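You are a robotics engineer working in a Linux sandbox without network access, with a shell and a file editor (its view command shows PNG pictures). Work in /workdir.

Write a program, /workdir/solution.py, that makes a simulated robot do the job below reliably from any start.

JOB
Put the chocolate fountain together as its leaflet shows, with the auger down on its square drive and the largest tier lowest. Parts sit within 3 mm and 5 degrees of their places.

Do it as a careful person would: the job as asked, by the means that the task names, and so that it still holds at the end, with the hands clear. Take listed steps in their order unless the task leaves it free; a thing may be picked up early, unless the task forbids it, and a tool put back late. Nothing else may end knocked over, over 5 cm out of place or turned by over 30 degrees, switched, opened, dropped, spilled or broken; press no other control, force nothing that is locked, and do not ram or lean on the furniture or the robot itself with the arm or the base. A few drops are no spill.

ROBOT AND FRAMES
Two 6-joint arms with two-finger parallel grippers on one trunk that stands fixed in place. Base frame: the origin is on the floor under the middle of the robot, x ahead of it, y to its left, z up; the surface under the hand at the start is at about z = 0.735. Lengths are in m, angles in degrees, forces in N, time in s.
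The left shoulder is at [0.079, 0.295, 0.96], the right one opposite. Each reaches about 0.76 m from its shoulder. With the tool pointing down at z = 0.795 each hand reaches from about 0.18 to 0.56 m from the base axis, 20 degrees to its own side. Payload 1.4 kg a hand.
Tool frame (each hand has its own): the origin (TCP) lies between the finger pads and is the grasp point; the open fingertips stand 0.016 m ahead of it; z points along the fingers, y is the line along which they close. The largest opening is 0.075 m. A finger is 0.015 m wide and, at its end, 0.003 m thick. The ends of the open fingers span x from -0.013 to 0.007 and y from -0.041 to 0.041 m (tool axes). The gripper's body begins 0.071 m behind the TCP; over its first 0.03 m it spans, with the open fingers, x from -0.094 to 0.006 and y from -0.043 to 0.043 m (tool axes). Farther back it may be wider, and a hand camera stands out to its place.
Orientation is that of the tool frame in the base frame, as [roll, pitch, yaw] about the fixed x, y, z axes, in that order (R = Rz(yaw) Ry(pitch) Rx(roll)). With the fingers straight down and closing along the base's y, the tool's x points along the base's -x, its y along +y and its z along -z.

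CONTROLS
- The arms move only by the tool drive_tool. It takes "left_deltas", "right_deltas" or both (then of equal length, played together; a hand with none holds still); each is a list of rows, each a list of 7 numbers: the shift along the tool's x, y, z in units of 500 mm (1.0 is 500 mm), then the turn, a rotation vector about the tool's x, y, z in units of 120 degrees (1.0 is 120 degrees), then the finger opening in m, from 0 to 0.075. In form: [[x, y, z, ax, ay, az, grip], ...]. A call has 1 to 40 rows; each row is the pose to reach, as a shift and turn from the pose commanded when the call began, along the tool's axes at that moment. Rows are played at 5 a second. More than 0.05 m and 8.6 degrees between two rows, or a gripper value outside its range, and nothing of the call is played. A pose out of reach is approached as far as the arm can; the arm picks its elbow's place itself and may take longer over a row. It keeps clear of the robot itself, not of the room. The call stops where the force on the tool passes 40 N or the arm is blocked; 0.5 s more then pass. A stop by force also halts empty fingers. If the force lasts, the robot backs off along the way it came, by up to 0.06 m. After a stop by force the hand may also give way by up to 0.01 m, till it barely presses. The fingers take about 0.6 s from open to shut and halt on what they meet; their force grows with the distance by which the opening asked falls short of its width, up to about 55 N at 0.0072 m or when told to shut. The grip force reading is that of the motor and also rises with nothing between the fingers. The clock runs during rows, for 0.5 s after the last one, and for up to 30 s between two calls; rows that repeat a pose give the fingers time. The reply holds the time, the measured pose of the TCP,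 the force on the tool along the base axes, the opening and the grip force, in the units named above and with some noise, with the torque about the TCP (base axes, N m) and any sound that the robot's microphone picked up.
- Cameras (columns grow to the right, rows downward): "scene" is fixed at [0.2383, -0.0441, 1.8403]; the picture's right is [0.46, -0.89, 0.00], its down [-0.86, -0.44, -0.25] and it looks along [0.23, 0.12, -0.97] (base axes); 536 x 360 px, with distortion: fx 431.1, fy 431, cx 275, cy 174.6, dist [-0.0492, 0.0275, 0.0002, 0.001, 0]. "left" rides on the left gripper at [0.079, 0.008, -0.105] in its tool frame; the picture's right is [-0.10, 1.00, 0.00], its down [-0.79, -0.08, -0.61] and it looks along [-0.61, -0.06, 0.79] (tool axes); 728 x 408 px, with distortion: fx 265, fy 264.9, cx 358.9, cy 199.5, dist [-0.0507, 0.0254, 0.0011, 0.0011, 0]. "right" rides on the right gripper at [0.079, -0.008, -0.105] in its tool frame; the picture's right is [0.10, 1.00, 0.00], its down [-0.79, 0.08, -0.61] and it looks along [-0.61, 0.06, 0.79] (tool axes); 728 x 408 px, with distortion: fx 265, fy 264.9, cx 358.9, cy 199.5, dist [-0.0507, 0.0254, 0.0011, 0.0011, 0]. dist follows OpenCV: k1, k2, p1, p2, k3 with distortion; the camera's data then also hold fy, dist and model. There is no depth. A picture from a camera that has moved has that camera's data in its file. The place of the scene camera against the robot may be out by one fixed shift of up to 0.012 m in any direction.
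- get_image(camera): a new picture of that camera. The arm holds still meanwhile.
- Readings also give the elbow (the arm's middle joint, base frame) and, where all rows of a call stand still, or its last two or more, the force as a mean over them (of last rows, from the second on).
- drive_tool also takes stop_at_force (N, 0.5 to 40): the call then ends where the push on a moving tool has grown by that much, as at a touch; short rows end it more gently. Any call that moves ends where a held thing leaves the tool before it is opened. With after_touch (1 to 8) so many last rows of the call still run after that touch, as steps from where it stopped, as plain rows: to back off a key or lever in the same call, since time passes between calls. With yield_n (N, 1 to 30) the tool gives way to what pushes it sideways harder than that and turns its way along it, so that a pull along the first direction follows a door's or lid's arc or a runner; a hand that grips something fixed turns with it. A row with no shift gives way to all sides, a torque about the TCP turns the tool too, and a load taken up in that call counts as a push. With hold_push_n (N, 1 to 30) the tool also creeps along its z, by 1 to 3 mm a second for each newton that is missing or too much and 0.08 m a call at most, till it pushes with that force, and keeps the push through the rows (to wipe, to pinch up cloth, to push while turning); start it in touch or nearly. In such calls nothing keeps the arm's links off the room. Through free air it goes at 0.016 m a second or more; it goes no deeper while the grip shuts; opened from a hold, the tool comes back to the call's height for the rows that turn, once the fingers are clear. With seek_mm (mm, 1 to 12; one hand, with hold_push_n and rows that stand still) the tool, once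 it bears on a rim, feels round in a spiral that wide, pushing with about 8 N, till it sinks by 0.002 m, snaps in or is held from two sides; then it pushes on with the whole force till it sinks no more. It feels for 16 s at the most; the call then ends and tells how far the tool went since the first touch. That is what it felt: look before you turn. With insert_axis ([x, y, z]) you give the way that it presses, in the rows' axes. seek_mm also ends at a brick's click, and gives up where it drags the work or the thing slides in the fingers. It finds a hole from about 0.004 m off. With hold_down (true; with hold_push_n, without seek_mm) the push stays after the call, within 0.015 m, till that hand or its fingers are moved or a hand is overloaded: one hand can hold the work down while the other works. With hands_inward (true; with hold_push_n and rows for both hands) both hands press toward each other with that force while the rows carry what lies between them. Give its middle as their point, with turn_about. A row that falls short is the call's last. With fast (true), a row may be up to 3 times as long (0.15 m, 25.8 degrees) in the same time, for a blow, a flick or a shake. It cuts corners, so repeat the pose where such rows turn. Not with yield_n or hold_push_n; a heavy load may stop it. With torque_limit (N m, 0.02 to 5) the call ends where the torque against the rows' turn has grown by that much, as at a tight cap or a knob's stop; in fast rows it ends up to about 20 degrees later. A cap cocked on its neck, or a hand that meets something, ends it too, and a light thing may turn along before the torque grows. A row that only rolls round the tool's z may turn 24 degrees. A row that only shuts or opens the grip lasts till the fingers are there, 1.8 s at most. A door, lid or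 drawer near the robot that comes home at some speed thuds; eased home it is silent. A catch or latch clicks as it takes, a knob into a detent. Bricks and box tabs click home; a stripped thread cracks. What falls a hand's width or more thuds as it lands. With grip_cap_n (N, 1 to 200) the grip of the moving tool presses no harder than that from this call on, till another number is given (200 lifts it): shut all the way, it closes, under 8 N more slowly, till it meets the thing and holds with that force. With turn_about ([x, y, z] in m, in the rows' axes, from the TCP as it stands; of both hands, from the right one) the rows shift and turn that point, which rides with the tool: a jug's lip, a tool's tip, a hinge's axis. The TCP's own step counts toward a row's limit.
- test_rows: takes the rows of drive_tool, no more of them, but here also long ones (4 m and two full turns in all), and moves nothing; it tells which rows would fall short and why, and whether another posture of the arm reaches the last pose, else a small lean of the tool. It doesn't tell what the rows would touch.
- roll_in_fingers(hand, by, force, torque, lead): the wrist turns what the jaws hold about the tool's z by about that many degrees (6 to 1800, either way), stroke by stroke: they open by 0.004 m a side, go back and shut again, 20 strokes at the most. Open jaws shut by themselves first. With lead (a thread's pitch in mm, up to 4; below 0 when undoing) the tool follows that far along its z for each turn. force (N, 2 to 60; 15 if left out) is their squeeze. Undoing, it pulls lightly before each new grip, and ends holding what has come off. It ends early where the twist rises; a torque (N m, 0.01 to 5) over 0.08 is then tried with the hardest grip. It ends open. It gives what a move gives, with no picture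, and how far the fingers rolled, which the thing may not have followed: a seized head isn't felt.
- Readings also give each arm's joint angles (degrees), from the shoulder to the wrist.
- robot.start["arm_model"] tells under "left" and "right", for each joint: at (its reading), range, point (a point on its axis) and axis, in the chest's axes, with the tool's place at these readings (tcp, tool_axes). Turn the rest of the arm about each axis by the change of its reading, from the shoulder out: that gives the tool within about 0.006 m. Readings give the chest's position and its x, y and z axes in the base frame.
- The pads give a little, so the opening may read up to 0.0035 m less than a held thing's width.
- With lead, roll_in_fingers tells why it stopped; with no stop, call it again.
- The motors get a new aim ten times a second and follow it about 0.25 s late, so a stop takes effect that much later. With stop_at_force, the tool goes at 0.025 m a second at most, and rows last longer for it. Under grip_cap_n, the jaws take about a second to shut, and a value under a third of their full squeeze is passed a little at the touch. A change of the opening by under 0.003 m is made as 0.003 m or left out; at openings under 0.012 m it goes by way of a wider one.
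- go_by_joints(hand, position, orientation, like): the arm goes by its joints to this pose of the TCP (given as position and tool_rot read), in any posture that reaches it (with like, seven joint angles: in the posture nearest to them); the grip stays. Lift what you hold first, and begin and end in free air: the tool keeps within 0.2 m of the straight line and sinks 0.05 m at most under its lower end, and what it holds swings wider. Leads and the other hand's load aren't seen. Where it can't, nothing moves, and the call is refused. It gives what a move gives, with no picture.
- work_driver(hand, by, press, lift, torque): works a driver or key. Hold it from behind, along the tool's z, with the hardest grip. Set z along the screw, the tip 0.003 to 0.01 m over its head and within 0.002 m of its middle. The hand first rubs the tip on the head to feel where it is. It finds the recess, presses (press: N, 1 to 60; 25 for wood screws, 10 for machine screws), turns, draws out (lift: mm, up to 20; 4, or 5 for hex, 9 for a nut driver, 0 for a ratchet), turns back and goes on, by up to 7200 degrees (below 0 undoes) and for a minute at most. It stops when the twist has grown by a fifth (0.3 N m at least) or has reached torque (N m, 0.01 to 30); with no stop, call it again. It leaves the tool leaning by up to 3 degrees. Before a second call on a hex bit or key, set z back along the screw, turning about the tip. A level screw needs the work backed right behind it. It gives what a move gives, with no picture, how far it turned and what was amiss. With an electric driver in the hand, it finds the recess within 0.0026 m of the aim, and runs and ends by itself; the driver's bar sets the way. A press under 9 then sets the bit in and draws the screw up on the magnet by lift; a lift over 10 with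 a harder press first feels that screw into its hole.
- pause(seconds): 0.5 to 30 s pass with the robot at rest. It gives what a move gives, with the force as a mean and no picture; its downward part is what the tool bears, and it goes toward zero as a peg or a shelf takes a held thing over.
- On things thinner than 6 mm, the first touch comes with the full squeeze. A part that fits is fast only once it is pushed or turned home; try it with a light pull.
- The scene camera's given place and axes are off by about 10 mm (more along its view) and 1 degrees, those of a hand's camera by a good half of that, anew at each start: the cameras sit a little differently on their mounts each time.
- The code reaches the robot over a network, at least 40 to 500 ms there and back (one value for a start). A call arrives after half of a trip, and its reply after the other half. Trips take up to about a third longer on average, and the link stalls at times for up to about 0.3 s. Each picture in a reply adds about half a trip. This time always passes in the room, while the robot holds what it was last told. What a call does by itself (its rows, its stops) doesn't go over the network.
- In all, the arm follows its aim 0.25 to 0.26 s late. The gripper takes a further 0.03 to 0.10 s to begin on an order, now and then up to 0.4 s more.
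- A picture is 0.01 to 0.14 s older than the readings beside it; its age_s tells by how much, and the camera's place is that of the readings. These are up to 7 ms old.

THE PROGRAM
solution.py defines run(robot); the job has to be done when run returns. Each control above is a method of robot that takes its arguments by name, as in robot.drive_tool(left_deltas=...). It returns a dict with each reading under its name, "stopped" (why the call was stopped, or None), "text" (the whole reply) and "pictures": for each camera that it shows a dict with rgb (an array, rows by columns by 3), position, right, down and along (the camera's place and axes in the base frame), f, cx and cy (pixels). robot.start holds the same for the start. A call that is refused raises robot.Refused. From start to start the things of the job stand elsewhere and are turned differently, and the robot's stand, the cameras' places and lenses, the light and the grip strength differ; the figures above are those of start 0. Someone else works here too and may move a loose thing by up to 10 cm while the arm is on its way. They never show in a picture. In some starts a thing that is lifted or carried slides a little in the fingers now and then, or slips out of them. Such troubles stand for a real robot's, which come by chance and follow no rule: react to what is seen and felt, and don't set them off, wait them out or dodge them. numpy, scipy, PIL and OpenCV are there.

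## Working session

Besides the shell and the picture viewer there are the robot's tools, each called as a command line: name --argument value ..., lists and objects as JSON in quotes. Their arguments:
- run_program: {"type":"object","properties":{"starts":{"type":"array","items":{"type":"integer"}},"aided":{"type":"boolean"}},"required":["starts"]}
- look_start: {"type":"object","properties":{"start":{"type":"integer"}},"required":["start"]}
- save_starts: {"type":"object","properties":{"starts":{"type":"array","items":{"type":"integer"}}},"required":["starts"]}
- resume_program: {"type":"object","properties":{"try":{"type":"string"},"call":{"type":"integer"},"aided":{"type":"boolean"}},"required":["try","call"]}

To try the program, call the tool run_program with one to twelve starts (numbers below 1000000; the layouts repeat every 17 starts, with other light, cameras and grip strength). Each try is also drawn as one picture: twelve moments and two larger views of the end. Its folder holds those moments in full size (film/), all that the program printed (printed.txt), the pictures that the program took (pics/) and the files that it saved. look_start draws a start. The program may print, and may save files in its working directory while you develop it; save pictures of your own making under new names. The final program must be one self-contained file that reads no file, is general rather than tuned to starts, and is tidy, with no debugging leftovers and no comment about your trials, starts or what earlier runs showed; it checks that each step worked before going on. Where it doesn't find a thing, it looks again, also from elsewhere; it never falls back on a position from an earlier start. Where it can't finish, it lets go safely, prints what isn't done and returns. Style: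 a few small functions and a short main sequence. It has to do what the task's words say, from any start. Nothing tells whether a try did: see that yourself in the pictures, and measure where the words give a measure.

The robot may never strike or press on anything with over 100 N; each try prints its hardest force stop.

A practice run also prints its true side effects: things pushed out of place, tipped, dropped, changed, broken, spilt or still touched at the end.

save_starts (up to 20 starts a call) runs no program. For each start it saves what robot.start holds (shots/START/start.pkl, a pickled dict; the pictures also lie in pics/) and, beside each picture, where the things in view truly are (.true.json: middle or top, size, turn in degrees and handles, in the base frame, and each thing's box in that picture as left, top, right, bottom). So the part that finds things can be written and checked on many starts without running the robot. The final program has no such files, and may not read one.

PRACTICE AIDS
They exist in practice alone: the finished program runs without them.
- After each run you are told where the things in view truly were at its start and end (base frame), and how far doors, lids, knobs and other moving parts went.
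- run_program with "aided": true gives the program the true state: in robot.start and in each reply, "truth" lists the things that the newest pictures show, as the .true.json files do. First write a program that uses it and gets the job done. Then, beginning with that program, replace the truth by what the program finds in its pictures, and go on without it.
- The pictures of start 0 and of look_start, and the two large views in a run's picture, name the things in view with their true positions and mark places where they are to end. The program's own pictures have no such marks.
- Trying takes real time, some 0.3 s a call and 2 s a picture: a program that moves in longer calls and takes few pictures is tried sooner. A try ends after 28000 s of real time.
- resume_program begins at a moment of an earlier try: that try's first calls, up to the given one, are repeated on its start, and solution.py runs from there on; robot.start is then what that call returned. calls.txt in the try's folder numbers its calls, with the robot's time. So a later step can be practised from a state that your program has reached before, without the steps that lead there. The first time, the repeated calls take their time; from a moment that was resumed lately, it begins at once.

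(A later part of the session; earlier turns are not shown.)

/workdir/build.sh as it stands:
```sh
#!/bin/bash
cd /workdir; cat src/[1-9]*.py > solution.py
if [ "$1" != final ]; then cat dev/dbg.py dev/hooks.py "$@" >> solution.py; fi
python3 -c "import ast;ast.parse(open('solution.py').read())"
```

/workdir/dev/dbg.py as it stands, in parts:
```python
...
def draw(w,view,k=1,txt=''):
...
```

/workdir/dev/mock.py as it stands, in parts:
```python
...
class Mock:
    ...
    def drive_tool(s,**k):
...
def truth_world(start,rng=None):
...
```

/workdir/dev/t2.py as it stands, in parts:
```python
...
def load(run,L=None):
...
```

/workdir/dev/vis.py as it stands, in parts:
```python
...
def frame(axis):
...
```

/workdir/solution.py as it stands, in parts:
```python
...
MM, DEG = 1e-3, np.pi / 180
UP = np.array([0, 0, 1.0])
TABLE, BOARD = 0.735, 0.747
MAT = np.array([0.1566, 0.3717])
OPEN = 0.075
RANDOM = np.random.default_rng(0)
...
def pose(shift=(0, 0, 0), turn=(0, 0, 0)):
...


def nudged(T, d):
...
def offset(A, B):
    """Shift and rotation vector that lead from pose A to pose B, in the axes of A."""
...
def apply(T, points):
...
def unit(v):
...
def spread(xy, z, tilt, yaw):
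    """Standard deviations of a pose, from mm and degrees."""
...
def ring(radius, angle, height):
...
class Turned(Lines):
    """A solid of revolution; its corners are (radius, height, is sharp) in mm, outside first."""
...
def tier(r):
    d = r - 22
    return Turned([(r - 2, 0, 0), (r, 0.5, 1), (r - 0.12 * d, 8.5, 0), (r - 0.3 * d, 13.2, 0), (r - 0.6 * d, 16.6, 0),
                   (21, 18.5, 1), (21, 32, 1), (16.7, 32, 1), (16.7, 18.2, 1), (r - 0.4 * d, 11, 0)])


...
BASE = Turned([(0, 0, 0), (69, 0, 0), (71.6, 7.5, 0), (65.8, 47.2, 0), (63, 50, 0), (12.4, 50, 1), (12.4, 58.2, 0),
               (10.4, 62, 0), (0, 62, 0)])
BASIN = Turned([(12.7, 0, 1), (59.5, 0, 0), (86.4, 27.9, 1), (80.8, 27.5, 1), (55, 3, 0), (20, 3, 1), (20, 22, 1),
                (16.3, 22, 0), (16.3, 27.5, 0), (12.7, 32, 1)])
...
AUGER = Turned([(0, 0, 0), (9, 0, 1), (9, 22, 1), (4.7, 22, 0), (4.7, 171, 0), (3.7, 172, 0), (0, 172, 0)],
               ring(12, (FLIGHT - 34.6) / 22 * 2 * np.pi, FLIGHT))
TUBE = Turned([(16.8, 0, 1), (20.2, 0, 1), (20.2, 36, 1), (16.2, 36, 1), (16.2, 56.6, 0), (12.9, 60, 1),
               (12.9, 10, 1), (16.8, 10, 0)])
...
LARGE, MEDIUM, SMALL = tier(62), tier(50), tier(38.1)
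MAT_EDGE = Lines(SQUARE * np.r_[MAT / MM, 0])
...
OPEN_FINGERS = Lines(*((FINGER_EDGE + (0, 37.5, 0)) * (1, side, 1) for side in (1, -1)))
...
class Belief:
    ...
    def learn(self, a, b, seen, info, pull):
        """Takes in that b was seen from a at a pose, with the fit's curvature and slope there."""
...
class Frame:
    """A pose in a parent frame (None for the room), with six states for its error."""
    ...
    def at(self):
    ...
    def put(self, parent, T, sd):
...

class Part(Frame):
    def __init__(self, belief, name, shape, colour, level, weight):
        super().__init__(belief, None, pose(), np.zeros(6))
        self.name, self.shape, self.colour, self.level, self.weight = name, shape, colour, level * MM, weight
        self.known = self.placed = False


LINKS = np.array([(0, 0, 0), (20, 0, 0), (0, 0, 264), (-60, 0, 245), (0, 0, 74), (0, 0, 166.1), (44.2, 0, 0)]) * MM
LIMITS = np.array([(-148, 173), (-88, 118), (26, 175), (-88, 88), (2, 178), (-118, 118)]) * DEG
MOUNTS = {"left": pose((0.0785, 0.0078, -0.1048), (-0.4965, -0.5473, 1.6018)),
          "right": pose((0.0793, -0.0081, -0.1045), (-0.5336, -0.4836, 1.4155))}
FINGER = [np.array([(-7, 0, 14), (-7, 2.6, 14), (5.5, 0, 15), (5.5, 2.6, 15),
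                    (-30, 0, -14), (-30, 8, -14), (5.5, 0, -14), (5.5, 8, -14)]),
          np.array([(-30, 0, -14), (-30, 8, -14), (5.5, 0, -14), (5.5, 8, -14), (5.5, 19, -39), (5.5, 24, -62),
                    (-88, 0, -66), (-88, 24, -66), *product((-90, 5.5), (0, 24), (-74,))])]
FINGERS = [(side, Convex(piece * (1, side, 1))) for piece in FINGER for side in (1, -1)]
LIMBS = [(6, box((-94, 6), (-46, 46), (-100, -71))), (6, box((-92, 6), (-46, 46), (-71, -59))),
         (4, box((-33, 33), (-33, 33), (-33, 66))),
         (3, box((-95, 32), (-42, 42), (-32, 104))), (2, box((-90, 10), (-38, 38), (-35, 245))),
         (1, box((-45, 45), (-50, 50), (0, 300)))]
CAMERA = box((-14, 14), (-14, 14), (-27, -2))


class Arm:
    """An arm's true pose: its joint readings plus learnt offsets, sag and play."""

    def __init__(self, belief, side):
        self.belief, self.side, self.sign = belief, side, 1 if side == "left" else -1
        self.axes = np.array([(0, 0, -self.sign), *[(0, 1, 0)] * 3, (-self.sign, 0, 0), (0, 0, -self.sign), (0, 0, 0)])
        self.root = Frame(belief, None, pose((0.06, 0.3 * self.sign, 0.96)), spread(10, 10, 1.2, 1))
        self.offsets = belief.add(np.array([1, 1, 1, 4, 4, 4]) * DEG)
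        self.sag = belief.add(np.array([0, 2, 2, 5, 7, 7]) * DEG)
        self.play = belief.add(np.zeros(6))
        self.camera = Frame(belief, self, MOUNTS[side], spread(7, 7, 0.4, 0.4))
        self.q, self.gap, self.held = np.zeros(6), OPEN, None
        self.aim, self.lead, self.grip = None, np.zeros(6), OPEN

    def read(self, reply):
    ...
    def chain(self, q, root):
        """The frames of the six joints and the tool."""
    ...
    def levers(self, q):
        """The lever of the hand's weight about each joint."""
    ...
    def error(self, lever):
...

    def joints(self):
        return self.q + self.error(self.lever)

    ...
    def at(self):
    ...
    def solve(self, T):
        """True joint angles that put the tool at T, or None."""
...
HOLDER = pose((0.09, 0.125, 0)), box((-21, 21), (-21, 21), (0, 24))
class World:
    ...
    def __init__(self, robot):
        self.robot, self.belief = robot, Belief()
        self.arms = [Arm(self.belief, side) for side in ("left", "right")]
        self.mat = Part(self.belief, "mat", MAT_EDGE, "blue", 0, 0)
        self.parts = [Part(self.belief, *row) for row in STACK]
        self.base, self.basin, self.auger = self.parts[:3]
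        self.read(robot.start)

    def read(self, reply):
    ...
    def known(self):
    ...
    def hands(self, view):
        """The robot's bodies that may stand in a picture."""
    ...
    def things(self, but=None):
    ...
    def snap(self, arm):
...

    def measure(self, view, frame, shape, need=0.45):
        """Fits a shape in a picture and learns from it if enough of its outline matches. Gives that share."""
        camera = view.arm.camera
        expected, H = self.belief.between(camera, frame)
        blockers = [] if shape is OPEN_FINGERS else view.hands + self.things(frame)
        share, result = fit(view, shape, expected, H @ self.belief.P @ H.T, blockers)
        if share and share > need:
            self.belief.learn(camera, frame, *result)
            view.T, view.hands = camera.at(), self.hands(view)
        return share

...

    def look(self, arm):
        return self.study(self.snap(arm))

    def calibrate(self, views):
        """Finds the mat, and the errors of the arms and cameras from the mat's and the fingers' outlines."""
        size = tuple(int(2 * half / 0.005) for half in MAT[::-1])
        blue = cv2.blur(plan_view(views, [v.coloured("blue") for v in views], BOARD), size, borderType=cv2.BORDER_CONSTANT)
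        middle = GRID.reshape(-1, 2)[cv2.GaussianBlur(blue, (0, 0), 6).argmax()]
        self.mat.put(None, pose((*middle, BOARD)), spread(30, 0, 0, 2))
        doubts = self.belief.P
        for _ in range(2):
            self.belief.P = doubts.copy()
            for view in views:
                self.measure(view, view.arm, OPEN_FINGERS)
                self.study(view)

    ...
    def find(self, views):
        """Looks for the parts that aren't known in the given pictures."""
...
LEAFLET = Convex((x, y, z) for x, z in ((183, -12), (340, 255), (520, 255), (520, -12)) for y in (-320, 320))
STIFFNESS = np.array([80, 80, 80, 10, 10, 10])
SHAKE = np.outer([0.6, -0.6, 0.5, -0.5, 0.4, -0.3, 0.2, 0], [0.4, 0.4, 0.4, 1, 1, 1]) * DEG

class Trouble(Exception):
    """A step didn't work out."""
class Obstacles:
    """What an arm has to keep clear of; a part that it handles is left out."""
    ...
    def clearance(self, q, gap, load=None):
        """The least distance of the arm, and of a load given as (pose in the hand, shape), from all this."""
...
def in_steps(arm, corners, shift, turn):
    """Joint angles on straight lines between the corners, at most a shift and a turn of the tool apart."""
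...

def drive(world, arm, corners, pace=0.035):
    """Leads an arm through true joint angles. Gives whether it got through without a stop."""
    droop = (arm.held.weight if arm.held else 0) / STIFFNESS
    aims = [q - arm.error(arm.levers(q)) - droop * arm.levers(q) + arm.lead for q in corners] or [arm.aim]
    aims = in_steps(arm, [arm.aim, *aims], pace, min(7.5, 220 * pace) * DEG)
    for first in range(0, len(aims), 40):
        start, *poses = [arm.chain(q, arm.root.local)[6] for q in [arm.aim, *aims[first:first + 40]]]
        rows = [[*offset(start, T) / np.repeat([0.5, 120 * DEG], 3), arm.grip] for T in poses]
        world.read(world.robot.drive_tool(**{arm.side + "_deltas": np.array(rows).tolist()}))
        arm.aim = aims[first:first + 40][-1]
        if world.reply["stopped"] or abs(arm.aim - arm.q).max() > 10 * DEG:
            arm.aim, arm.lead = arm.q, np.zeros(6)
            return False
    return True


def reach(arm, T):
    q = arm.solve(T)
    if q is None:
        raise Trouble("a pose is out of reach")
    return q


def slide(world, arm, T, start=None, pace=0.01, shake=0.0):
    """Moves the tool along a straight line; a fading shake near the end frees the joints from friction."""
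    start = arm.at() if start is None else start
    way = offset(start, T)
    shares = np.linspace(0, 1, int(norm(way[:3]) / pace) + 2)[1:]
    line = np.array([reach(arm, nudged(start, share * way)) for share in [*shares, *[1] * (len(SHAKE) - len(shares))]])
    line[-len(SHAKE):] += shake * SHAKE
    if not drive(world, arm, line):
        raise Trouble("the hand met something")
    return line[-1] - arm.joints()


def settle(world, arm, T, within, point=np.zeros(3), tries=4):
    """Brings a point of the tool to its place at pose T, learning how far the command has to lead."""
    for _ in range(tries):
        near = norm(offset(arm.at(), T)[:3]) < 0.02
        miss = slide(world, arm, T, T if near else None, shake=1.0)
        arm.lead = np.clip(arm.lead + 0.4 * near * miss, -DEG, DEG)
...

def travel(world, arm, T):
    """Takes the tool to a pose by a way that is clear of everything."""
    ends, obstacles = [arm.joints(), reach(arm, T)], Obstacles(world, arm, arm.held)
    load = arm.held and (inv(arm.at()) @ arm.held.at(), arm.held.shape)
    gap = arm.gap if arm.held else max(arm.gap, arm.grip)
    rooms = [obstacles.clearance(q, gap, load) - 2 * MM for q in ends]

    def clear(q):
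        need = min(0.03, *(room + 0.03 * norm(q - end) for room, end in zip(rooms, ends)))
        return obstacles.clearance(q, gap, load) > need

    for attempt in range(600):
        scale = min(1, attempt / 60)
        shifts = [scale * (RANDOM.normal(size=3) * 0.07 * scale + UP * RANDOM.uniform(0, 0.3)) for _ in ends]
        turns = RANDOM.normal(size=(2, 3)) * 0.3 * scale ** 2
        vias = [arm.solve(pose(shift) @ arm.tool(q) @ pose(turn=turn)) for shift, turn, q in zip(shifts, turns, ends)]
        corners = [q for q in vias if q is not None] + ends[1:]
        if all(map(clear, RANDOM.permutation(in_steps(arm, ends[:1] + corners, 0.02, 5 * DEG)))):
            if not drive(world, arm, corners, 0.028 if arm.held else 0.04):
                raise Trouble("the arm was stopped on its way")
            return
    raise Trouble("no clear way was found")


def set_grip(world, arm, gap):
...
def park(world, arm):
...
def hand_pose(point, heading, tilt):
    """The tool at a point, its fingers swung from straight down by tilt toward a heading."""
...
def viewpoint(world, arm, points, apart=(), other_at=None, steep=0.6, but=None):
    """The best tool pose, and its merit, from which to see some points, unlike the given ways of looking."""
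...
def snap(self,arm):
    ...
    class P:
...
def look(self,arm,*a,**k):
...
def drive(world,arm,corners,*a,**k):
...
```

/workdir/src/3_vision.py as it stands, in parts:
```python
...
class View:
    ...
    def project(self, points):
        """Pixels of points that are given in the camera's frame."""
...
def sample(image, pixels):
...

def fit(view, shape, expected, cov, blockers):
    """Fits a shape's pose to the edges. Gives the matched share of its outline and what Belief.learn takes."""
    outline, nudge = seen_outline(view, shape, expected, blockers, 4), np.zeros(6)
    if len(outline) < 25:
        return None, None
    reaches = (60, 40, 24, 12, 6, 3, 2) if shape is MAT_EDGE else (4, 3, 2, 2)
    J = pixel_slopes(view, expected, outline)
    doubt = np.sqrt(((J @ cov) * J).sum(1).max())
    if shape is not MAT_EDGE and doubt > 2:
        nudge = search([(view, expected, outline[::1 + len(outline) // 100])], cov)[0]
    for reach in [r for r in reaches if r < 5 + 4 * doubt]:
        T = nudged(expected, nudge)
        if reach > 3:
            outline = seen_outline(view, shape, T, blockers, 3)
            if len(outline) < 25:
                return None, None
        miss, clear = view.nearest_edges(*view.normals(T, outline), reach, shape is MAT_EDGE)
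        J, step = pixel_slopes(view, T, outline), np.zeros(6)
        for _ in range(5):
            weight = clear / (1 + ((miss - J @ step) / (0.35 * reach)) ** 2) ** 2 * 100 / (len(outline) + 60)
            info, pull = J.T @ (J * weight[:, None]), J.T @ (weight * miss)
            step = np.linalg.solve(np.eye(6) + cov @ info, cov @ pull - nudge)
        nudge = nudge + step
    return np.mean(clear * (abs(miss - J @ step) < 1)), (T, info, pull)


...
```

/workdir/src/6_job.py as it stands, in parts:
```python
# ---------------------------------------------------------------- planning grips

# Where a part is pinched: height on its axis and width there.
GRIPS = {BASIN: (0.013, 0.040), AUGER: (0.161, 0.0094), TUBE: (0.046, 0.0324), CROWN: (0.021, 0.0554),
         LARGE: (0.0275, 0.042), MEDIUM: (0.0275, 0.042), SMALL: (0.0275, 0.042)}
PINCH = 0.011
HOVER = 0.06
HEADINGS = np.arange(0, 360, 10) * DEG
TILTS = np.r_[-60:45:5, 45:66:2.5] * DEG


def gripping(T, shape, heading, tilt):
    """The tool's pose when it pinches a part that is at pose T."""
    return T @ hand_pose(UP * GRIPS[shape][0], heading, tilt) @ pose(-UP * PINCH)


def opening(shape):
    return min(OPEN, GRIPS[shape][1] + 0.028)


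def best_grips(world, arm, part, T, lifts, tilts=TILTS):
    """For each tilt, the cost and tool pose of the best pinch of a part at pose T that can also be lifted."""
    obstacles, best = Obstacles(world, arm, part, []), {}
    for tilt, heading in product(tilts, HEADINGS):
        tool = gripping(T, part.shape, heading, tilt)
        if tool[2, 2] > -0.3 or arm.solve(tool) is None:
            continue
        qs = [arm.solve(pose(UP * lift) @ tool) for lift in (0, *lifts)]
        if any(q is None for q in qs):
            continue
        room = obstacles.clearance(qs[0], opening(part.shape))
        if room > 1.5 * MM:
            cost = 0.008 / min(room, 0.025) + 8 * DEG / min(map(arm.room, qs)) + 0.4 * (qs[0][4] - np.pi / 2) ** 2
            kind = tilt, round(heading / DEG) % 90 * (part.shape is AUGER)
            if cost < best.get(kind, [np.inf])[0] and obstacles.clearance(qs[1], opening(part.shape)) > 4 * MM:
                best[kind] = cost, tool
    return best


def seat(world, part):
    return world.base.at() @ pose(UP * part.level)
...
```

View /workdir/tmp/a.png

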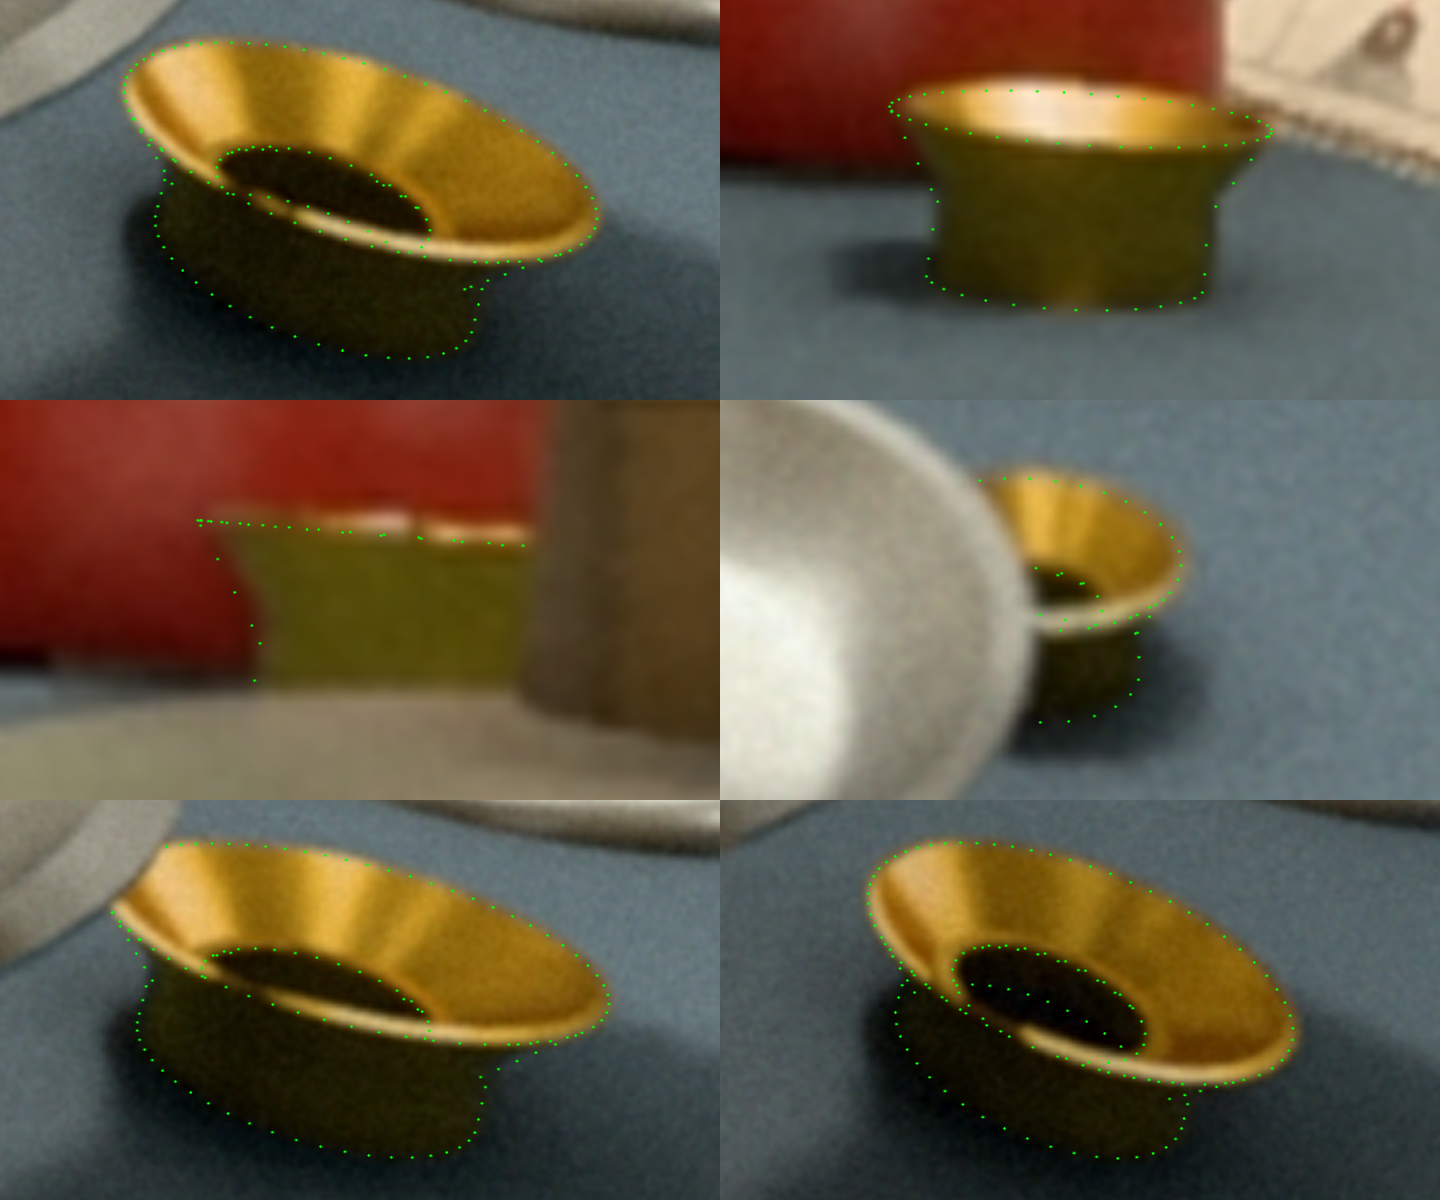

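```bash
cd /workdir && python3 - <<'E'
import re
def sub(f,a,b):
    s=open(f).read();assert a in s,(f,a);open(f,'w').write(s.replace(a,b,1))
def between(f,a,b,new):
    s=open(f).read();i=s.index(a);j=s.index(b,i) if b else len(s);open(f,'w').write(s[:i]+new+s[j:])
open('dev/ed.py','w').write('''def sub(f,a,b):
    f=full(f);s=open(f).read();assert a in s,(f,a);open(f,'w').write(s.replace(a,b,1))
def between(f,a,b,new):
    f=full(f);s=open(f).read();i=s.index(a);j=s.index(b,i) if b else len(s);open(f,'w').write(s[:i]+new+s[j:])
def full(f):
    import glob
    return glob.glob('src/%d_*.py'%f)[0] if isinstance(f,int) else f
''')
exec(open('dev/ed.py').read())
between(1,'TUBE = ','LARGE,','''TUBE = Turned([(16.8, 0, 1), (20.2, 0, 1), (20.2, 36, 1), (16.2, 36, 0), (16.2, 57.1, 0), (14.6, 59.7, 0),
               (13, 60, 1), (13, 10, 1), (16.8, 10, 0)])
CROWN = Turned([(16.8, 0, 1), (20, 0, 1), (20, 14, 0), (27.9, 24, 1), (25, 24, 0), (16, 13, 0), (13.1, 12.9, 1),
                (13.1, 10, 0), (16.8, 10, 0)])
''')
sub(1,'(r - 0.12 * d, 8.5, 0), (r - 0.3 * d, 13.2, 0), (r - 0.6 * d, 16.6, 0),\n                   (21, 18.5, 1)','(r - 0.09 * d, 7.8, 0), (r - 0.3 * d, 13.1, 0), (r - 0.6 * d, 16.7, 0),\n                   (21, 18.2, 1)')
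between(2,'class Part(','LINKS =','''class Part(Frame):
    """A thing of the job; level is the height of its foot in the finished fountain."""

    def __init__(self, belief, name, shape, colour, level, weight):
        super().__init__(belief, None, pose(), np.zeros(6))
        self.name, self.shape, self.colour, self.level, self.weight = name, shape, colour, level * MM, weight
        self.known = self.placed = False
        self.pivot = 0.0

    def doubt(self, xy, z, turn):
        """The covariance of a shift (mm) and a turn (degrees) about the height at which it is held."""
        root = np.diag(spread(xy, z, turn, turn * (self.shape is AUGER)))
        root[[0, 1], [4, 3]] = np.array([-1, 1]) * self.pivot * turn * DEG
        return root @ root.T

    def loosen(self, doubt):
        self.belief.P[np.ix_(self.states, self.states)] += doubt

    def jumps(self):
        """The sudden moves to reckon with where it doesn't match a picture."""
        if isinstance(self.parent, Arm):
            return self.doubt(1.5, 2, 3), self.doubt(4, 6, 10)
        return () if self.parent else (self.doubt(6, 0.3, 0.5),)


''')
sub(2,'self.aim, self.lead, self.grip = None, np.zeros(6), OPEN','self.aim, self.lead, self.grip = None, np.zeros(3), OPEN')
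sub(2,'''    def joints(self):''','''    def droop(self, q):
        """By how much the true angles come to rest beyond commanded ones."""
        lever = self.levers(q)
        return self.error(lever) + (self.held.weight if self.held else 0) * lever / STIFFNESS

    def joints(self):''')
sub(2,'MOUNTS = ','STIFFNESS = np.array([80, 80, 80, 10, 10, 10])\nMOUNTS = ')
sub(4,'''        self.read(robot.start)
''','''        self.mat.put(None, pose(UP * BOARD + (0.3, 0, 0)), np.zeros(6))
        self.goal = Frame(self.belief, None, pose(), np.zeros(6))
        self.base.placed = True
        self.read(robot.start)
''')
between(4,'    def measure(','    def look(','''    def measure(self, view, frame, shape, need=0.4, jumps=()):
        """Fits a shape in a picture and learns from it if enough of its outline matches. Gives that share."""
        camera = view.arm.camera
        expected, H = self.belief.between(camera, frame)
        cov, blockers = H @ self.belief.P @ H.T, [] if shape is OPEN_FINGERS else view.hands + self.things(frame)
        (share, result), jumped = fit(view, shape, expected, cov, blockers), None
        for jump in jumps:
            if share < 0.65:
                other = fit(view, shape, expected, cov + jump, blockers, 60)
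                if other[0] > max(share + 0.12, 0.52):
                    (share, result), jumped = other, jump
        if jumped is not None:
            frame.loosen(jumped)
        if share > need:
            self.belief.learn(camera, frame, *result)
            view.T, view.hands = camera.at(), self.hands(view)
        return share

    def study(self, view):
        """Learns from all that a picture shows, and notes for each part how well it matched (nan if unseen)."""
        self.read(view.reply)
        view.T, view.hands = view.arm.camera.at(), self.hands(view)
        view.match = dict.fromkeys(self.parts, np.nan)
        view.match[self.mat] = self.measure(view, self.mat, MAT_EDGE, 0.35)
        for part in self.known():
            if norm(part.at()[:3, 3] - view.T[:3, 3]) < 0.55:
                view.match[part] = self.measure(view, part, part.shape, jumps=part.jumps())
        return view

''')
sub(4,'''spread(30, 0, 0, 2))
''','''spread(30, 0, 0, 2))
        self.mat.known = True
''')
sub(3,'def fit(view, shape, expected, cov, blockers):','def fit(view, shape, expected, cov, blockers, least=25):')
s=open('src/3_vision.py').read().replace('len(outline) < 25','len(outline) < least').replace('return None, None','return np.nan, None');open('src/3_vision.py','w').write(s)

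sub(5,'STIFFNESS = np.array([80, 80, 80, 10, 10, 10])\n','')
between(5,'def drive(','def travel(','''def drive(world, arm, corners, pace=0.035):
    """Leads an arm through true joint angles, and checks that it got through and kept its load."""
    aims = [q - arm.droop(q) for q in corners] or [arm.aim]
    aims = in_steps(arm, [arm.aim, *aims], pace, min(7.5, 220 * pace) * DEG)
    for first in range(0, len(aims), 40):
        start, *poses = [arm.chain(q, arm.root.local)[6] for q in [arm.aim, *aims[first:first + 40]]]
        rows, gap = [[*offset(start, T) / np.repeat([0.5, 120 * DEG], 3), arm.grip] for T in poses], arm.gap
        world.read(world.robot.drive_tool(**{arm.side + "_deltas": np.array(rows).tolist()}))
        arm.aim = aims[first:first + 40][-1]
        stopped = world.reply["stopped"] or abs(arm.aim - arm.q).max() > 10 * DEG
        if stopped:
            arm.aim, arm.lead = arm.q, np.zeros(3)
        if arm.held and arm.gap < 0.85 * gap:
            lost, arm.held = arm.held, None
            lost.known = False
            set_grip(world, arm, opening(lost.shape))
            raise Trouble("it slipped out of the fingers")
        if stopped:
            raise Trouble("the arm was stopped on its way")
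    if arm.held:
        arm.held.loosen(arm.held.doubt(0.1, 0.1, 0.2))


def reach(arm, T):
    q = arm.solve(T)
    if q is None:
        raise Trouble("a pose is out of reach")
    return q


def slide(world, arm, T, shake=0.0):
    """Moves the tool along a straight line; a fading shake near the end frees the joints from friction."""
    start = arm.tool(arm.aim + arm.droop(arm.aim))
    way = offset(start, pose(arm.lead) @ T)
    shares = np.linspace(0, 1, max(int(norm(way[:3]) / 0.01) + 2, len(SHAKE)))[1:]
    line = np.array([reach(arm, nudged(start, share * way)) for share in [*shares, 1]])
    line[-len(SHAKE):] += shake * SHAKE
    drive(world, arm, line)


def settle(world, arm, T, within, point=np.zeros(3), axes=(1, 1, 0.7)):
    """Brings a point of the tool to its place at pose T, learning how far the command has to lead."""
    for _ in range(4):
        near = norm(offset(arm.at(), T)[:3]) < 0.02
        slide(world, arm, T, shake=1.0)
        miss = (apply(T, point) - apply(arm.at(), point)) * axes
        if norm(miss) < within:
            break
        arm.lead = np.clip(arm.lead + 0.4 * near * miss, -5 * MM, 5 * MM)


def back_off(world, arm):
    """Draws an empty hand back along the straight line that leaves it most room."""
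    start, obstacles, options = arm.at(), Obstacles(world, arm), []
    for rise, far in product((0.1, 0.6, 1.5, 100), (0.04, 0.08)):
        way = unit(rise * UP - unit(start[:3, 2] * (1, 1, 0)))
        line = [arm.solve(pose(way * d) @ start) for d in np.linspace(0.01, far, 5)]
        if all(q is not None for q in line):
            options.append((sum(1 / max(obstacles.clearance(q, arm.gap), MM) for q in line), tuple(way * far)))
    if options and obstacles.clearance(arm.joints(), arm.gap) < 0.03:
        slide(world, arm, pose(min(options)[1]) @ start)


''')
sub(5,'''            if not drive(world, arm, corners, 0.028 if arm.held else 0.04):
                raise Trouble("the arm was stopped on its way")
            return
''','''            arm.lead = np.zeros(3)
            return drive(world, arm, corners, 0.028 if arm.held else 0.04)
''')
open('src/6_job.py','w').write('''# ---------------------------------------------------------------- planning grips

# Where a part is pinched: height on its axis and width there.
GRIPS = {BASIN: (0.013, 0.040), AUGER: (0.161, 0.0094), TUBE: (0.046, 0.0324), CROWN: (0.017, 0.0558),
         LARGE: (0.0275, 0.042), MEDIUM: (0.0275, 0.042), SMALL: (0.0275, 0.042)}
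PINCH = 0.011
HOVER = 0.06
HEADINGS = np.arange(0, 360, 10)
TILTS = np.r_[-60:45:5, 45:66:2.5]


def opening(shape):
    return min(OPEN, GRIPS[shape][1] + 0.028)


def pinches(world, shape, tilts=TILTS):
    """The tool's poses in a part's frame that pinch it, by arm and tilt against the part's axis."""
    return {(arm, tilt): hand_pose(UP * GRIPS[shape][0], 0, tilt * DEG) @ pose(-UP * PINCH)
            for arm, tilt in product(world.arms, tilts)}


def stances(world, part, T, grips, lift=HOVER):
    """For each grip, the cost and tool pose of the best way to have a part at pose T and straight above it."""
    obstacles, best = {arm: Obstacles(world, arm, part, []) for arm in world.arms}, {}
    for ((arm, tilt), grip), heading in product(grips.items(), HEADINGS):
        tool = T @ pose(turn=UP * heading * DEG) @ grip
        if tool[2, 2] > -0.3 or arm.solve(tool) is None:
            continue
        qs = [arm.solve(pose(UP * height) @ tool) for height in (0, 0.04, lift + 5 * MM)]
        if any(q is None for q in qs):
            continue
        key = arm, tilt, heading % 90 * (part.shape is AUGER)
        cost = 8 * DEG / min(map(arm.room, qs)) + 0.4 * (qs[0][4] - np.pi / 2) ** 2 + (tool[2, 0] + 0.65) ** 2
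        if cost + 0.32 < best.get(key, [np.inf])[0]:
            room = min(obstacles[arm].clearance(q, opening(part.shape)) for q in qs[:2])
            cost += 0.008 / np.clip(room, MM, 0.025)
            if room > 1.5 * MM and cost < best.get(key, [np.inf])[0]:
                best[key] = cost, tool
    return best


def cheapest(picks, puts):
    """Cost, arm and both tool poses of the best grip that serves for picking up and for putting down."""
    moves = [(picks[key][0] + puts[key][0], key[0], picks[key][1], puts[key][1]) for key in picks if key in puts]
    return min(moves, key=lambda move: move[0], default=(np.inf,))


def support(world, part):
    """The part of the fountain whose boss, drive or spigot centres a part."""
    below = [p for p in world.parts if p.placed and p.shape in (BASE, BASIN, TUBE) and p.level < part.level]
    return world.base if part is world.auger else below[-1]


def seat(world, part):
    below = support(world, part)
    return below.at() @ pose(UP * (part.level - below.level))


def headroom(world, point):
    """How far a part's foot has to rise from a point to be clear of the things there."""
    axis = world.base.at()[:3, 3]
    if norm((point - axis)[:2]) > 0.03:
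        return HOVER
    return axis[2] + max(0.08, *(p.level + p.shape.height for p in world.parts if p.placed)) + 0.014 - point[2]


def free_spots(world, part):
    """Poses on the board in which a part can be stood, the handiest first."""
    if part.shape is AUGER:
        return [world.mat.at() @ HOLDER[0] @ pose(turn=UP * turn * DEG) for turn in range(0, 90, 15)]
    others = np.vstack([apply(T, shape.cloud) for T, shape in world.things(part)])
    spots = apply(world.mat.at(), RANDOM.uniform(-1, 1, (150, 3)) * np.r_[MAT - 0.6 * part.shape.radius - 0.01, 0])
    room = norm(spots[:, None, :2] - others[::3, :2], axis=2).min(1) - part.shape.radius
    merit = np.minimum(room, 0.07) - 0.5 * abs(spots[:, 0] - 0.42) + RANDOM.uniform(0, 0.04, len(spots))
    return [pose(spots[i]) for i in np.argsort(-merit) if room[i] > 0.02][:24]


def plan(world, part, picks, mounts):
    """The arm, its poses for picking and putting, and a spot to regrip at, or None if the seat is the better goal."""
    best = (*cheapest(picks, mounts), None)
    if best[0] > 6:
        mounts = mountings(world, part, pinches(world, part.shape))
        tilts = {key[1] for key in mounts}
        grips = {key[:2]: inv(part.at() @ pose(turn=UP * key[2] * DEG)) @ tool for key, (_, tool) in picks.items()}
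        for count, spot in enumerate(free_spots(world, part)):
            move = cheapest(picks, stances(world, part, spot, grips))
            if move[0] < best[0]:
                onward = cheapest(stances(world, part, spot, pinches(world, part.shape, tilts)), mounts)
                best = min(best, (2 + max(move[0], min(onward[0], 30)), *move[1:], spot), key=lambda m: m[0])
            if best[0] < 5 + count / 2:
                break
    if best[0] == np.inf:
        raise Trouble("no grip was found")
    return best[1:]


def mountings(world, part, grips):
    T = seat(world, part)
    return stances(world, part, T, {key: grip for key, grip in grips.items() if grip[2, 0] < -0.15}, headroom(world, T[:3, 3]))


# ---------------------------------------------------------------- the job

SURVEY = [(0.33, 0.42, 1.0, -75, 0), (0.40, 0.14, 1.0, -50, 20), (0.42, 0.30, 1.0, 0, 8),
          (0.33, 0.25, 1.0, 60, 0), (0.27, 0.22, 1.01, 0, 0)]


def tour(world, arm, stray):
    """Pictures from over an arm's half of the table; the places stray at random by the given measure."""
    park(world, world.other(arm))
    arm.grip = OPEN
    for x, y, z, heading, tilt in SURVEY:
        for scale in np.linspace(stray, 2, 30):
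            T = nudged(hand_pose((x, y * arm.sign, z), heading * arm.sign * DEG, tilt * DEG),
                       scale * RANDOM.normal(size=6) * spread(40, 25, 8, 15))
            q = arm.solve(T)
            if q is not None and T[2, 3] > 0.97 and (not world.mat.known or Obstacles(world, arm).clearance(q, OPEN) > 0.035):
                travel(world, arm, T)
                yield world.snap(arm)
                break


def survey(world):
    """Looks over the table with the free hands, and finds the parts that aren't where they were thought to be."""
    views = [view for arm in world.arms if not arm.held for view in tour(world, arm, float(world.mat.known))]
    if not world.mat.known:
        world.calibrate(views)
    for _ in range(3):
        for view in views:
            world.study(view)
        for part in world.known():
            shares = [view.match[part] for view in views if view.match[part] >= 0]
            part.known = bool(part.parent) or max(shares, default=1) > 0.45
        world.find(views)


def measure_drive(world):
    """Turns the base's frame like the square drive, whose bright top a hand looks at from above."""
    angles = np.linspace(0, 2 * np.pi, 64, endpoint=False)
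    rings = np.array([ring(radius * MM, angles, 0.08) for radius in (3.5, 4, 4.5, 5, 5.5)])
    options = [(*viewpoint(world, arm, apply(world.base.at(), rings[0]), other_at=[], steep=1), arm) for arm in world.arms]
    _, T, arm = max(options, key=lambda option: option[0])
    if T is None:
        raise Trouble("the drive can't be seen")
    park(world, world.other(arm))
    arm.grip = OPEN
    travel(world, arm, T)
    view = world.look(arm)
    bright = sample(view.rgb, view.project(apply(inv(view.T) @ world.base.at(), rings))).mean(2)
    world.drive_turn = np.angle(-(bright * np.exp(4j * angles)).sum()) / 4


def pick(world, part):
    """Takes a part up with a grip that can go on to its seat, or else to a spot for regripping."""
    grips = pinches(world, part.shape)
    arm, tool, _, _ = plan(world, part, stances(world, part, part.at(), grips), mountings(world, part, grips))
    grip, (height, width) = inv(part.at()) @ tool, GRIPS[part.shape]
    park(world, world.other(arm))
    arm.grip = opening(part.shape)
    travel(world, arm, pose(UP * HOVER) @ tool)
    for above, within in ((0.012, 2.5 * MM), (0, 1.5 * MM)):
        if world.look(arm).match[part] < 0.35:
            part.known = False
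            raise Trouble("it is no longer where it was")
        settle(world, arm, pose(UP * above) @ part.at() @ grip, within)
    set_grip(world, arm, 0.0)
    if abs(arm.gap - width) > 4 * MM:
        part.known = False
        set_grip(world, arm, opening(part.shape))
        raise Trouble("the fingers missed it")
    arm.held, part.pivot = part, height
    part.put(arm, part.at(), spread(0.5, 0.5, 0.5, 0))
    part.loosen(part.doubt(1.2, 1.2, 2))
    world.look(arm)
    lift(world, arm)


def lift(world, arm):
    slide(world, arm, pose(UP * max(headroom(world, arm.held.at()[:3, 3]), 0)) @ arm.at())
    world.look(arm)


def holding(arm, tool, T):
    """The pose, near that of tool, at which the held part has the foot and the axis of T."""
    grip = inv(arm.at()) @ arm.held.at()
    there = tool @ grip
    there = pose(turn=np.cross(there[:3, 2], T[:3, 2])) @ there
    there[:3, 3] = T[:3, 3]
    if arm.held.shape is AUGER:
        there = there @ pose(turn=UP * ((offset(there, T)[5] + np.pi / 4) % (np.pi / 2) - np.pi / 4))
    return there @ inv(grip)


def watchers(world, arm, tool, height):
    """Brings the free hand to where its camera sees the goal from another side. Gives the arms that see it."""
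    other, sweep = world.other(arm), [reach(arm, pose(UP * h) @ tool) for h in (0, height / 2, height)]
    points = apply(world.goal.at(), arm.held.shape.cloud)
    merit, T = viewpoint(world, other, points, [tool[:3, 2]], sweep + [arm.joints()], 0.45, arm.held)
    if merit < -2:
        park(world, other)
        return [arm]
    other.grip = OPEN
    travel(world, other, T)
    return [arm, other]


def descend(world, arm, tool, level, floor, search):
    """Lowers the held part in steps from one height over the goal to another, or till it catches."""
    goal = nudged(world.goal.at(), search * RANDOM.normal(size=6) * spread(1, 0, 0, 8))
    foot = (inv(arm.at()) @ arm.held.at())[:3, 3]
    settle(world, arm, holding(arm, tool, pose(UP * level) @ goal), (1.8 if floor else 1) * MM, foot, (1, 1, 0))
    while True:
        miss = (arm.held.at() - goal)[:3, 3]
        if miss[2] < floor + 1.2 * MM or miss[2] - level > (7 + 6 * search) * MM:
            return
        arm.lead = np.clip(arm.lead - 0.4 * miss, -5 * MM, 5 * MM) * (1, 1, 0)
        level -= np.clip(level - floor, 5 * MM, 0.018) if floor else np.interp(norm(miss[:2]) / MM, (1, 2), (5, 2)) * MM
        slide(world, arm, holding(arm, tool, pose(UP * level) @ goal), shake=0.8)


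def lower(world, arm, tool, eyes):
    """Lowers the held part onto the goal. Where it catches, it is lifted a little and aimed anew."""
    for attempt in range(10):
        for part in world.parts:
            if part.placed and part.parent:
                part.loosen(part.doubt(0.15, 0.05, 0.2))
        for eye in eyes:
            world.look(eye)
        height = (arm.held.at() - world.goal.at())[2, 3]
        if height < 2.2 * MM:
            return
        descend(world, arm, tool, height + 4 * MM * (attempt > 0), 0.032 * (height > 0.05), np.clip(0.25 * (attempt - 2), 0, 1))
    raise Trouble("it doesn't go down")


def release(world, arm, T):
    """Lets go of a part that should now come to rest at pose T."""
    part, arm.held = arm.held, None
    part.pivot = 0.0
    part.put(None, T, spread(1.5, 1.5, 1.5, 3 * (part.shape is AUGER)))
    set_grip(world, arm, opening(part.shape))
    world.look(arm)
    back_off(world, arm)


def place(world, arm):
    """Puts the held part on its seat, or stands it on the board if the grip doesn't allow that."""
    part, grip = arm.held, inv(arm.held.at()) @ arm.at()
    _, _, tool, spot = plan(world, part, {(arm, 0, 0): (0, arm.at())}, mountings(world, part, {(arm, 0): grip}))
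    world.goal.put(*((support(world, part), seat(world, part)) if spot is None else (None, spot)), np.zeros(6))
    height = headroom(world, world.goal.at()[:3, 3])
    eyes = watchers(world, arm, tool, height) if spot is None else [arm]
    travel(world, arm, pose(UP * height) @ tool)
    lower(world, arm, tool, eyes)
    T = holding(arm, tool, world.goal.at()) @ inv(arm.at()) @ part.at()
    release(world, arm, T)
    part.known = any([world.look(eye).match[part] > 0.4 for eye in eyes])


def seated(world, part):
    """Whether a part is seen on its seat; if so, it counts as a piece of the fountain from now on."""
    T = inv(seat(world, part)) @ part.at()
    part.placed = part.known and not part.parent and norm(T[:3, 3]) < 2.5 * MM and T[2, 2] > np.cos(4 * DEG)
    if part.placed:
        T = seat(world, part) @ pose(turn=UP * np.arctan2(T[1, 0], T[0, 0]))
        part.put(world.base, T, spread(0.5, 0.3, 0.3, 3 * (part.shape is AUGER)))
    return part.placed


def mount(world, part):
    """Works on a part till it is on its seat. Gives whether that came about."""
    for _ in range(20):
        try:
            holder = next((arm for arm in world.arms if arm.held), None)
            for arm in world.arms:
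                if not arm.held:
                    back_off(world, arm)
            if not (part.known and world.base.known):
                survey(world)
            elif part is world.auger and world.drive_turn is None:
                measure_drive(world)
            elif holder:
                place(world, holder)
            else:
                pick(world, part)
        except Trouble as trouble:
            print(f"{part.name}: {trouble}")
        if seated(world, part):
            return True
    return False


def run(robot):
    world = World(robot)
    for part in world.parts[1:]:
        if not mount(world, part):
            print("Not done:", ", ".join(p.name for p in world.parts if not p.placed))
            break
    for arm in world.arms:
        park(world, arm)
''')
sub(6,"return below.at() @ pose(UP * (part.level - below.level))","return below.at() @ pose(UP * (part.level - below.level), UP * (world.drive_turn or 0))")
sub(4,"        self.base.placed = True\n","        self.base.placed, self.drive_turn = True, None\n")
E
cat > tmp/m.py <<'E'
import sys
exec(open('solution.py').read());exec(open('dev/dbg.py').read());exec(open('dev/mock.py').read())
from collections import defaultdict
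class V: match=defaultdict(lambda:0.9)
World.look=lambda s,a:V
def measure_drive(w):
    w.drive_turn=0.0
_plan=plan;_ch=cheapest
def plan(w,part,picks,mounts):
    t=time.time();r=_plan(w,part,picks,mounts);c=cheapest(picks,mounts)[0]
    if len(picks)>1 or r[3] is not None: print(' %s %s%.0f c%.1f%s(%.0fs)'%(part.name[:5],r[0].side[0],np.degrees(np.arctan2(-r[2][2,0],-r[2][2,2])),c,'' if r[3] is None else ' STAGE%s'%r[3][:2,3].round(2),time.time()-t),end=';',flush=True)
    return r
_w=watchers
def watchers(*a):
    r=_w(*a)
    if len(r)<2: print(' NOWATCH',end='')
    return r
_W=World
for s in map(int,sys.argv[1:]):
    World=_W;r,w=truth_world(s);print(s,[p.name for p in w.parts if not p.known],end='')
    if not all(p.known for p in w.parts): print();continue
    r.width=lambda side:GRIPS[next(p for p in w.parts if not p.placed).shape][1]
    World=lambda r:w
    t=time.time();run(r);print(' | %.0fs calls %d rows %d'%(time.time()-t,r.n,r.rows))
E
export OMP_NUM_THREADS=1 OPENBLAS_NUM_THREADS=1; ./build.sh final; (timeout 560 python3 tmp/m.py 0 1 2 3 4 5 6 7 8 > tmp/m1.txt 2>&1 & timeout 560 python3 tmp/m.py 9 10 11 12 13 14 15 16 > tmp/m2.txt 2>&1; wait); cat tmp/m1.txt tmp/m2.txt | uniq -c | cut -c1-600
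```

```text
      1 0 [] basin l35 c2.6(0s); auger l50 c0.9(0s); lower l60 c1.9(0s); large r60 c2.2(0s); middl l48 c1.1(0s); mediu l45 c1.3(0s); upper r57 c1.2(0s); small l53 c1.4(0s);small tier: no clear way was found
     18 small tier: no clear way was found
      1 Not done: small tier, crown
      1 Traceback (most recent call last):
      1   File "/workdir/tmp/m.py", line 24, in <module>
      1     t=time.time();run(r);print(' | %.0fs calls %d rows %d'%(time.time()-t,r.n,r.rows))
      1                   ~~~^^^
      1   File "<string>", line 1166, in run
      1   File "<string>", line 838, in park
      1   File "<string>", line 827, in travel
      1 Trouble: no clear way was found
      1 9 [] basin l35 c2.8(0s); auger r45 c0.9(0s); lower r60 c2.1(0s);lower tube: no clear way was found
     18 lower tube: no clear way was found
      1 Not done: lower tube, large tier, middle tube, medium tier, upper tube, small tier, crown
      1  | 141s calls 81 rows 647
      1 10 [] basin l35 c2.8(0s); auger l48 c0.9(0s); lower l65 c2.6(0s); large r60 c2.4(0s); middl r48 c1.1(0s); mediu l45 c1.3(0s); upper l48 c1.2(0s); small r45 c1.2(0s); crown r40 c1.7(0s); | 39s calls 228 rows 1984
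      1 11 [] basin l35 c2.3(0s); auger l45 c0.9(0s); lower r63 c2.0(0s);lower tube: no clear way was found
      1  large r60 c2.7(0s); middl r45 c1.1(0s); mediu r45 c1.3(0s); upper r55 c1.1(0s); small l40 c1.3(0s); crown r40 c1.6(0s); | 42s calls 223 rows 1915
      1 12 [] basin l35 c2.7(0s); auger l45 c1.0(0s); lower r63 c2.1(0s); NOWATCH large r60 c2.4(0s); middl r45 c1.1(0s); mediu l45 c1.2(0s); upper r45 c1.2(0s); small l50 c1.3(0s);small tier: no clear way was found
      1 small tier: no clear way was found
      1  crown r40 c1.7(0s); | 48s calls 221 rows 1906
      1 13 [] basin l35 c2.7(0s); auger l45 c0.9(0s); lower r60 c2.2(0s); large r60 c2.4(0s); middl l45 c1.2(0s); mediu l50 c1.2(0s);medium tier: no clear way was found
      1 medium tier: no clear way was found
      1  upper r45 c1.1(0s); small r45 c1.6(0s); crown l40 c1.6(0s); | 40s calls 229 rows 1956
      1 14 [] basin l20 c2.7(0s); auger r50 c0.9(0s); lower r63 c2.3(0s); NOWATCH large r60 c2.6(0s); middl r55 c2.5(0s); mediu l45 c1.7(0s); upper r30 c2.2(0s); small l53 c1.6(0s);small tier: no clear way was found
     18 small tier: no clear way was found
      1 Not done: small tier, crown
      1 Traceback (most recent call last):
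      1   File "/workdir/tmp/m.py", line 24, in <module>
      1     t=time.time();run(r);print(' | %.0fs calls %d rows %d'%(time.time()-t,r.n,r.rows))
      1                   ~~~^^^
      1   File "<string>", line 1166, in run
      1   File "<string>", line 838, in park
      1   File "<string>", line 827, in travel
      1 Trouble: no clear way was found
```

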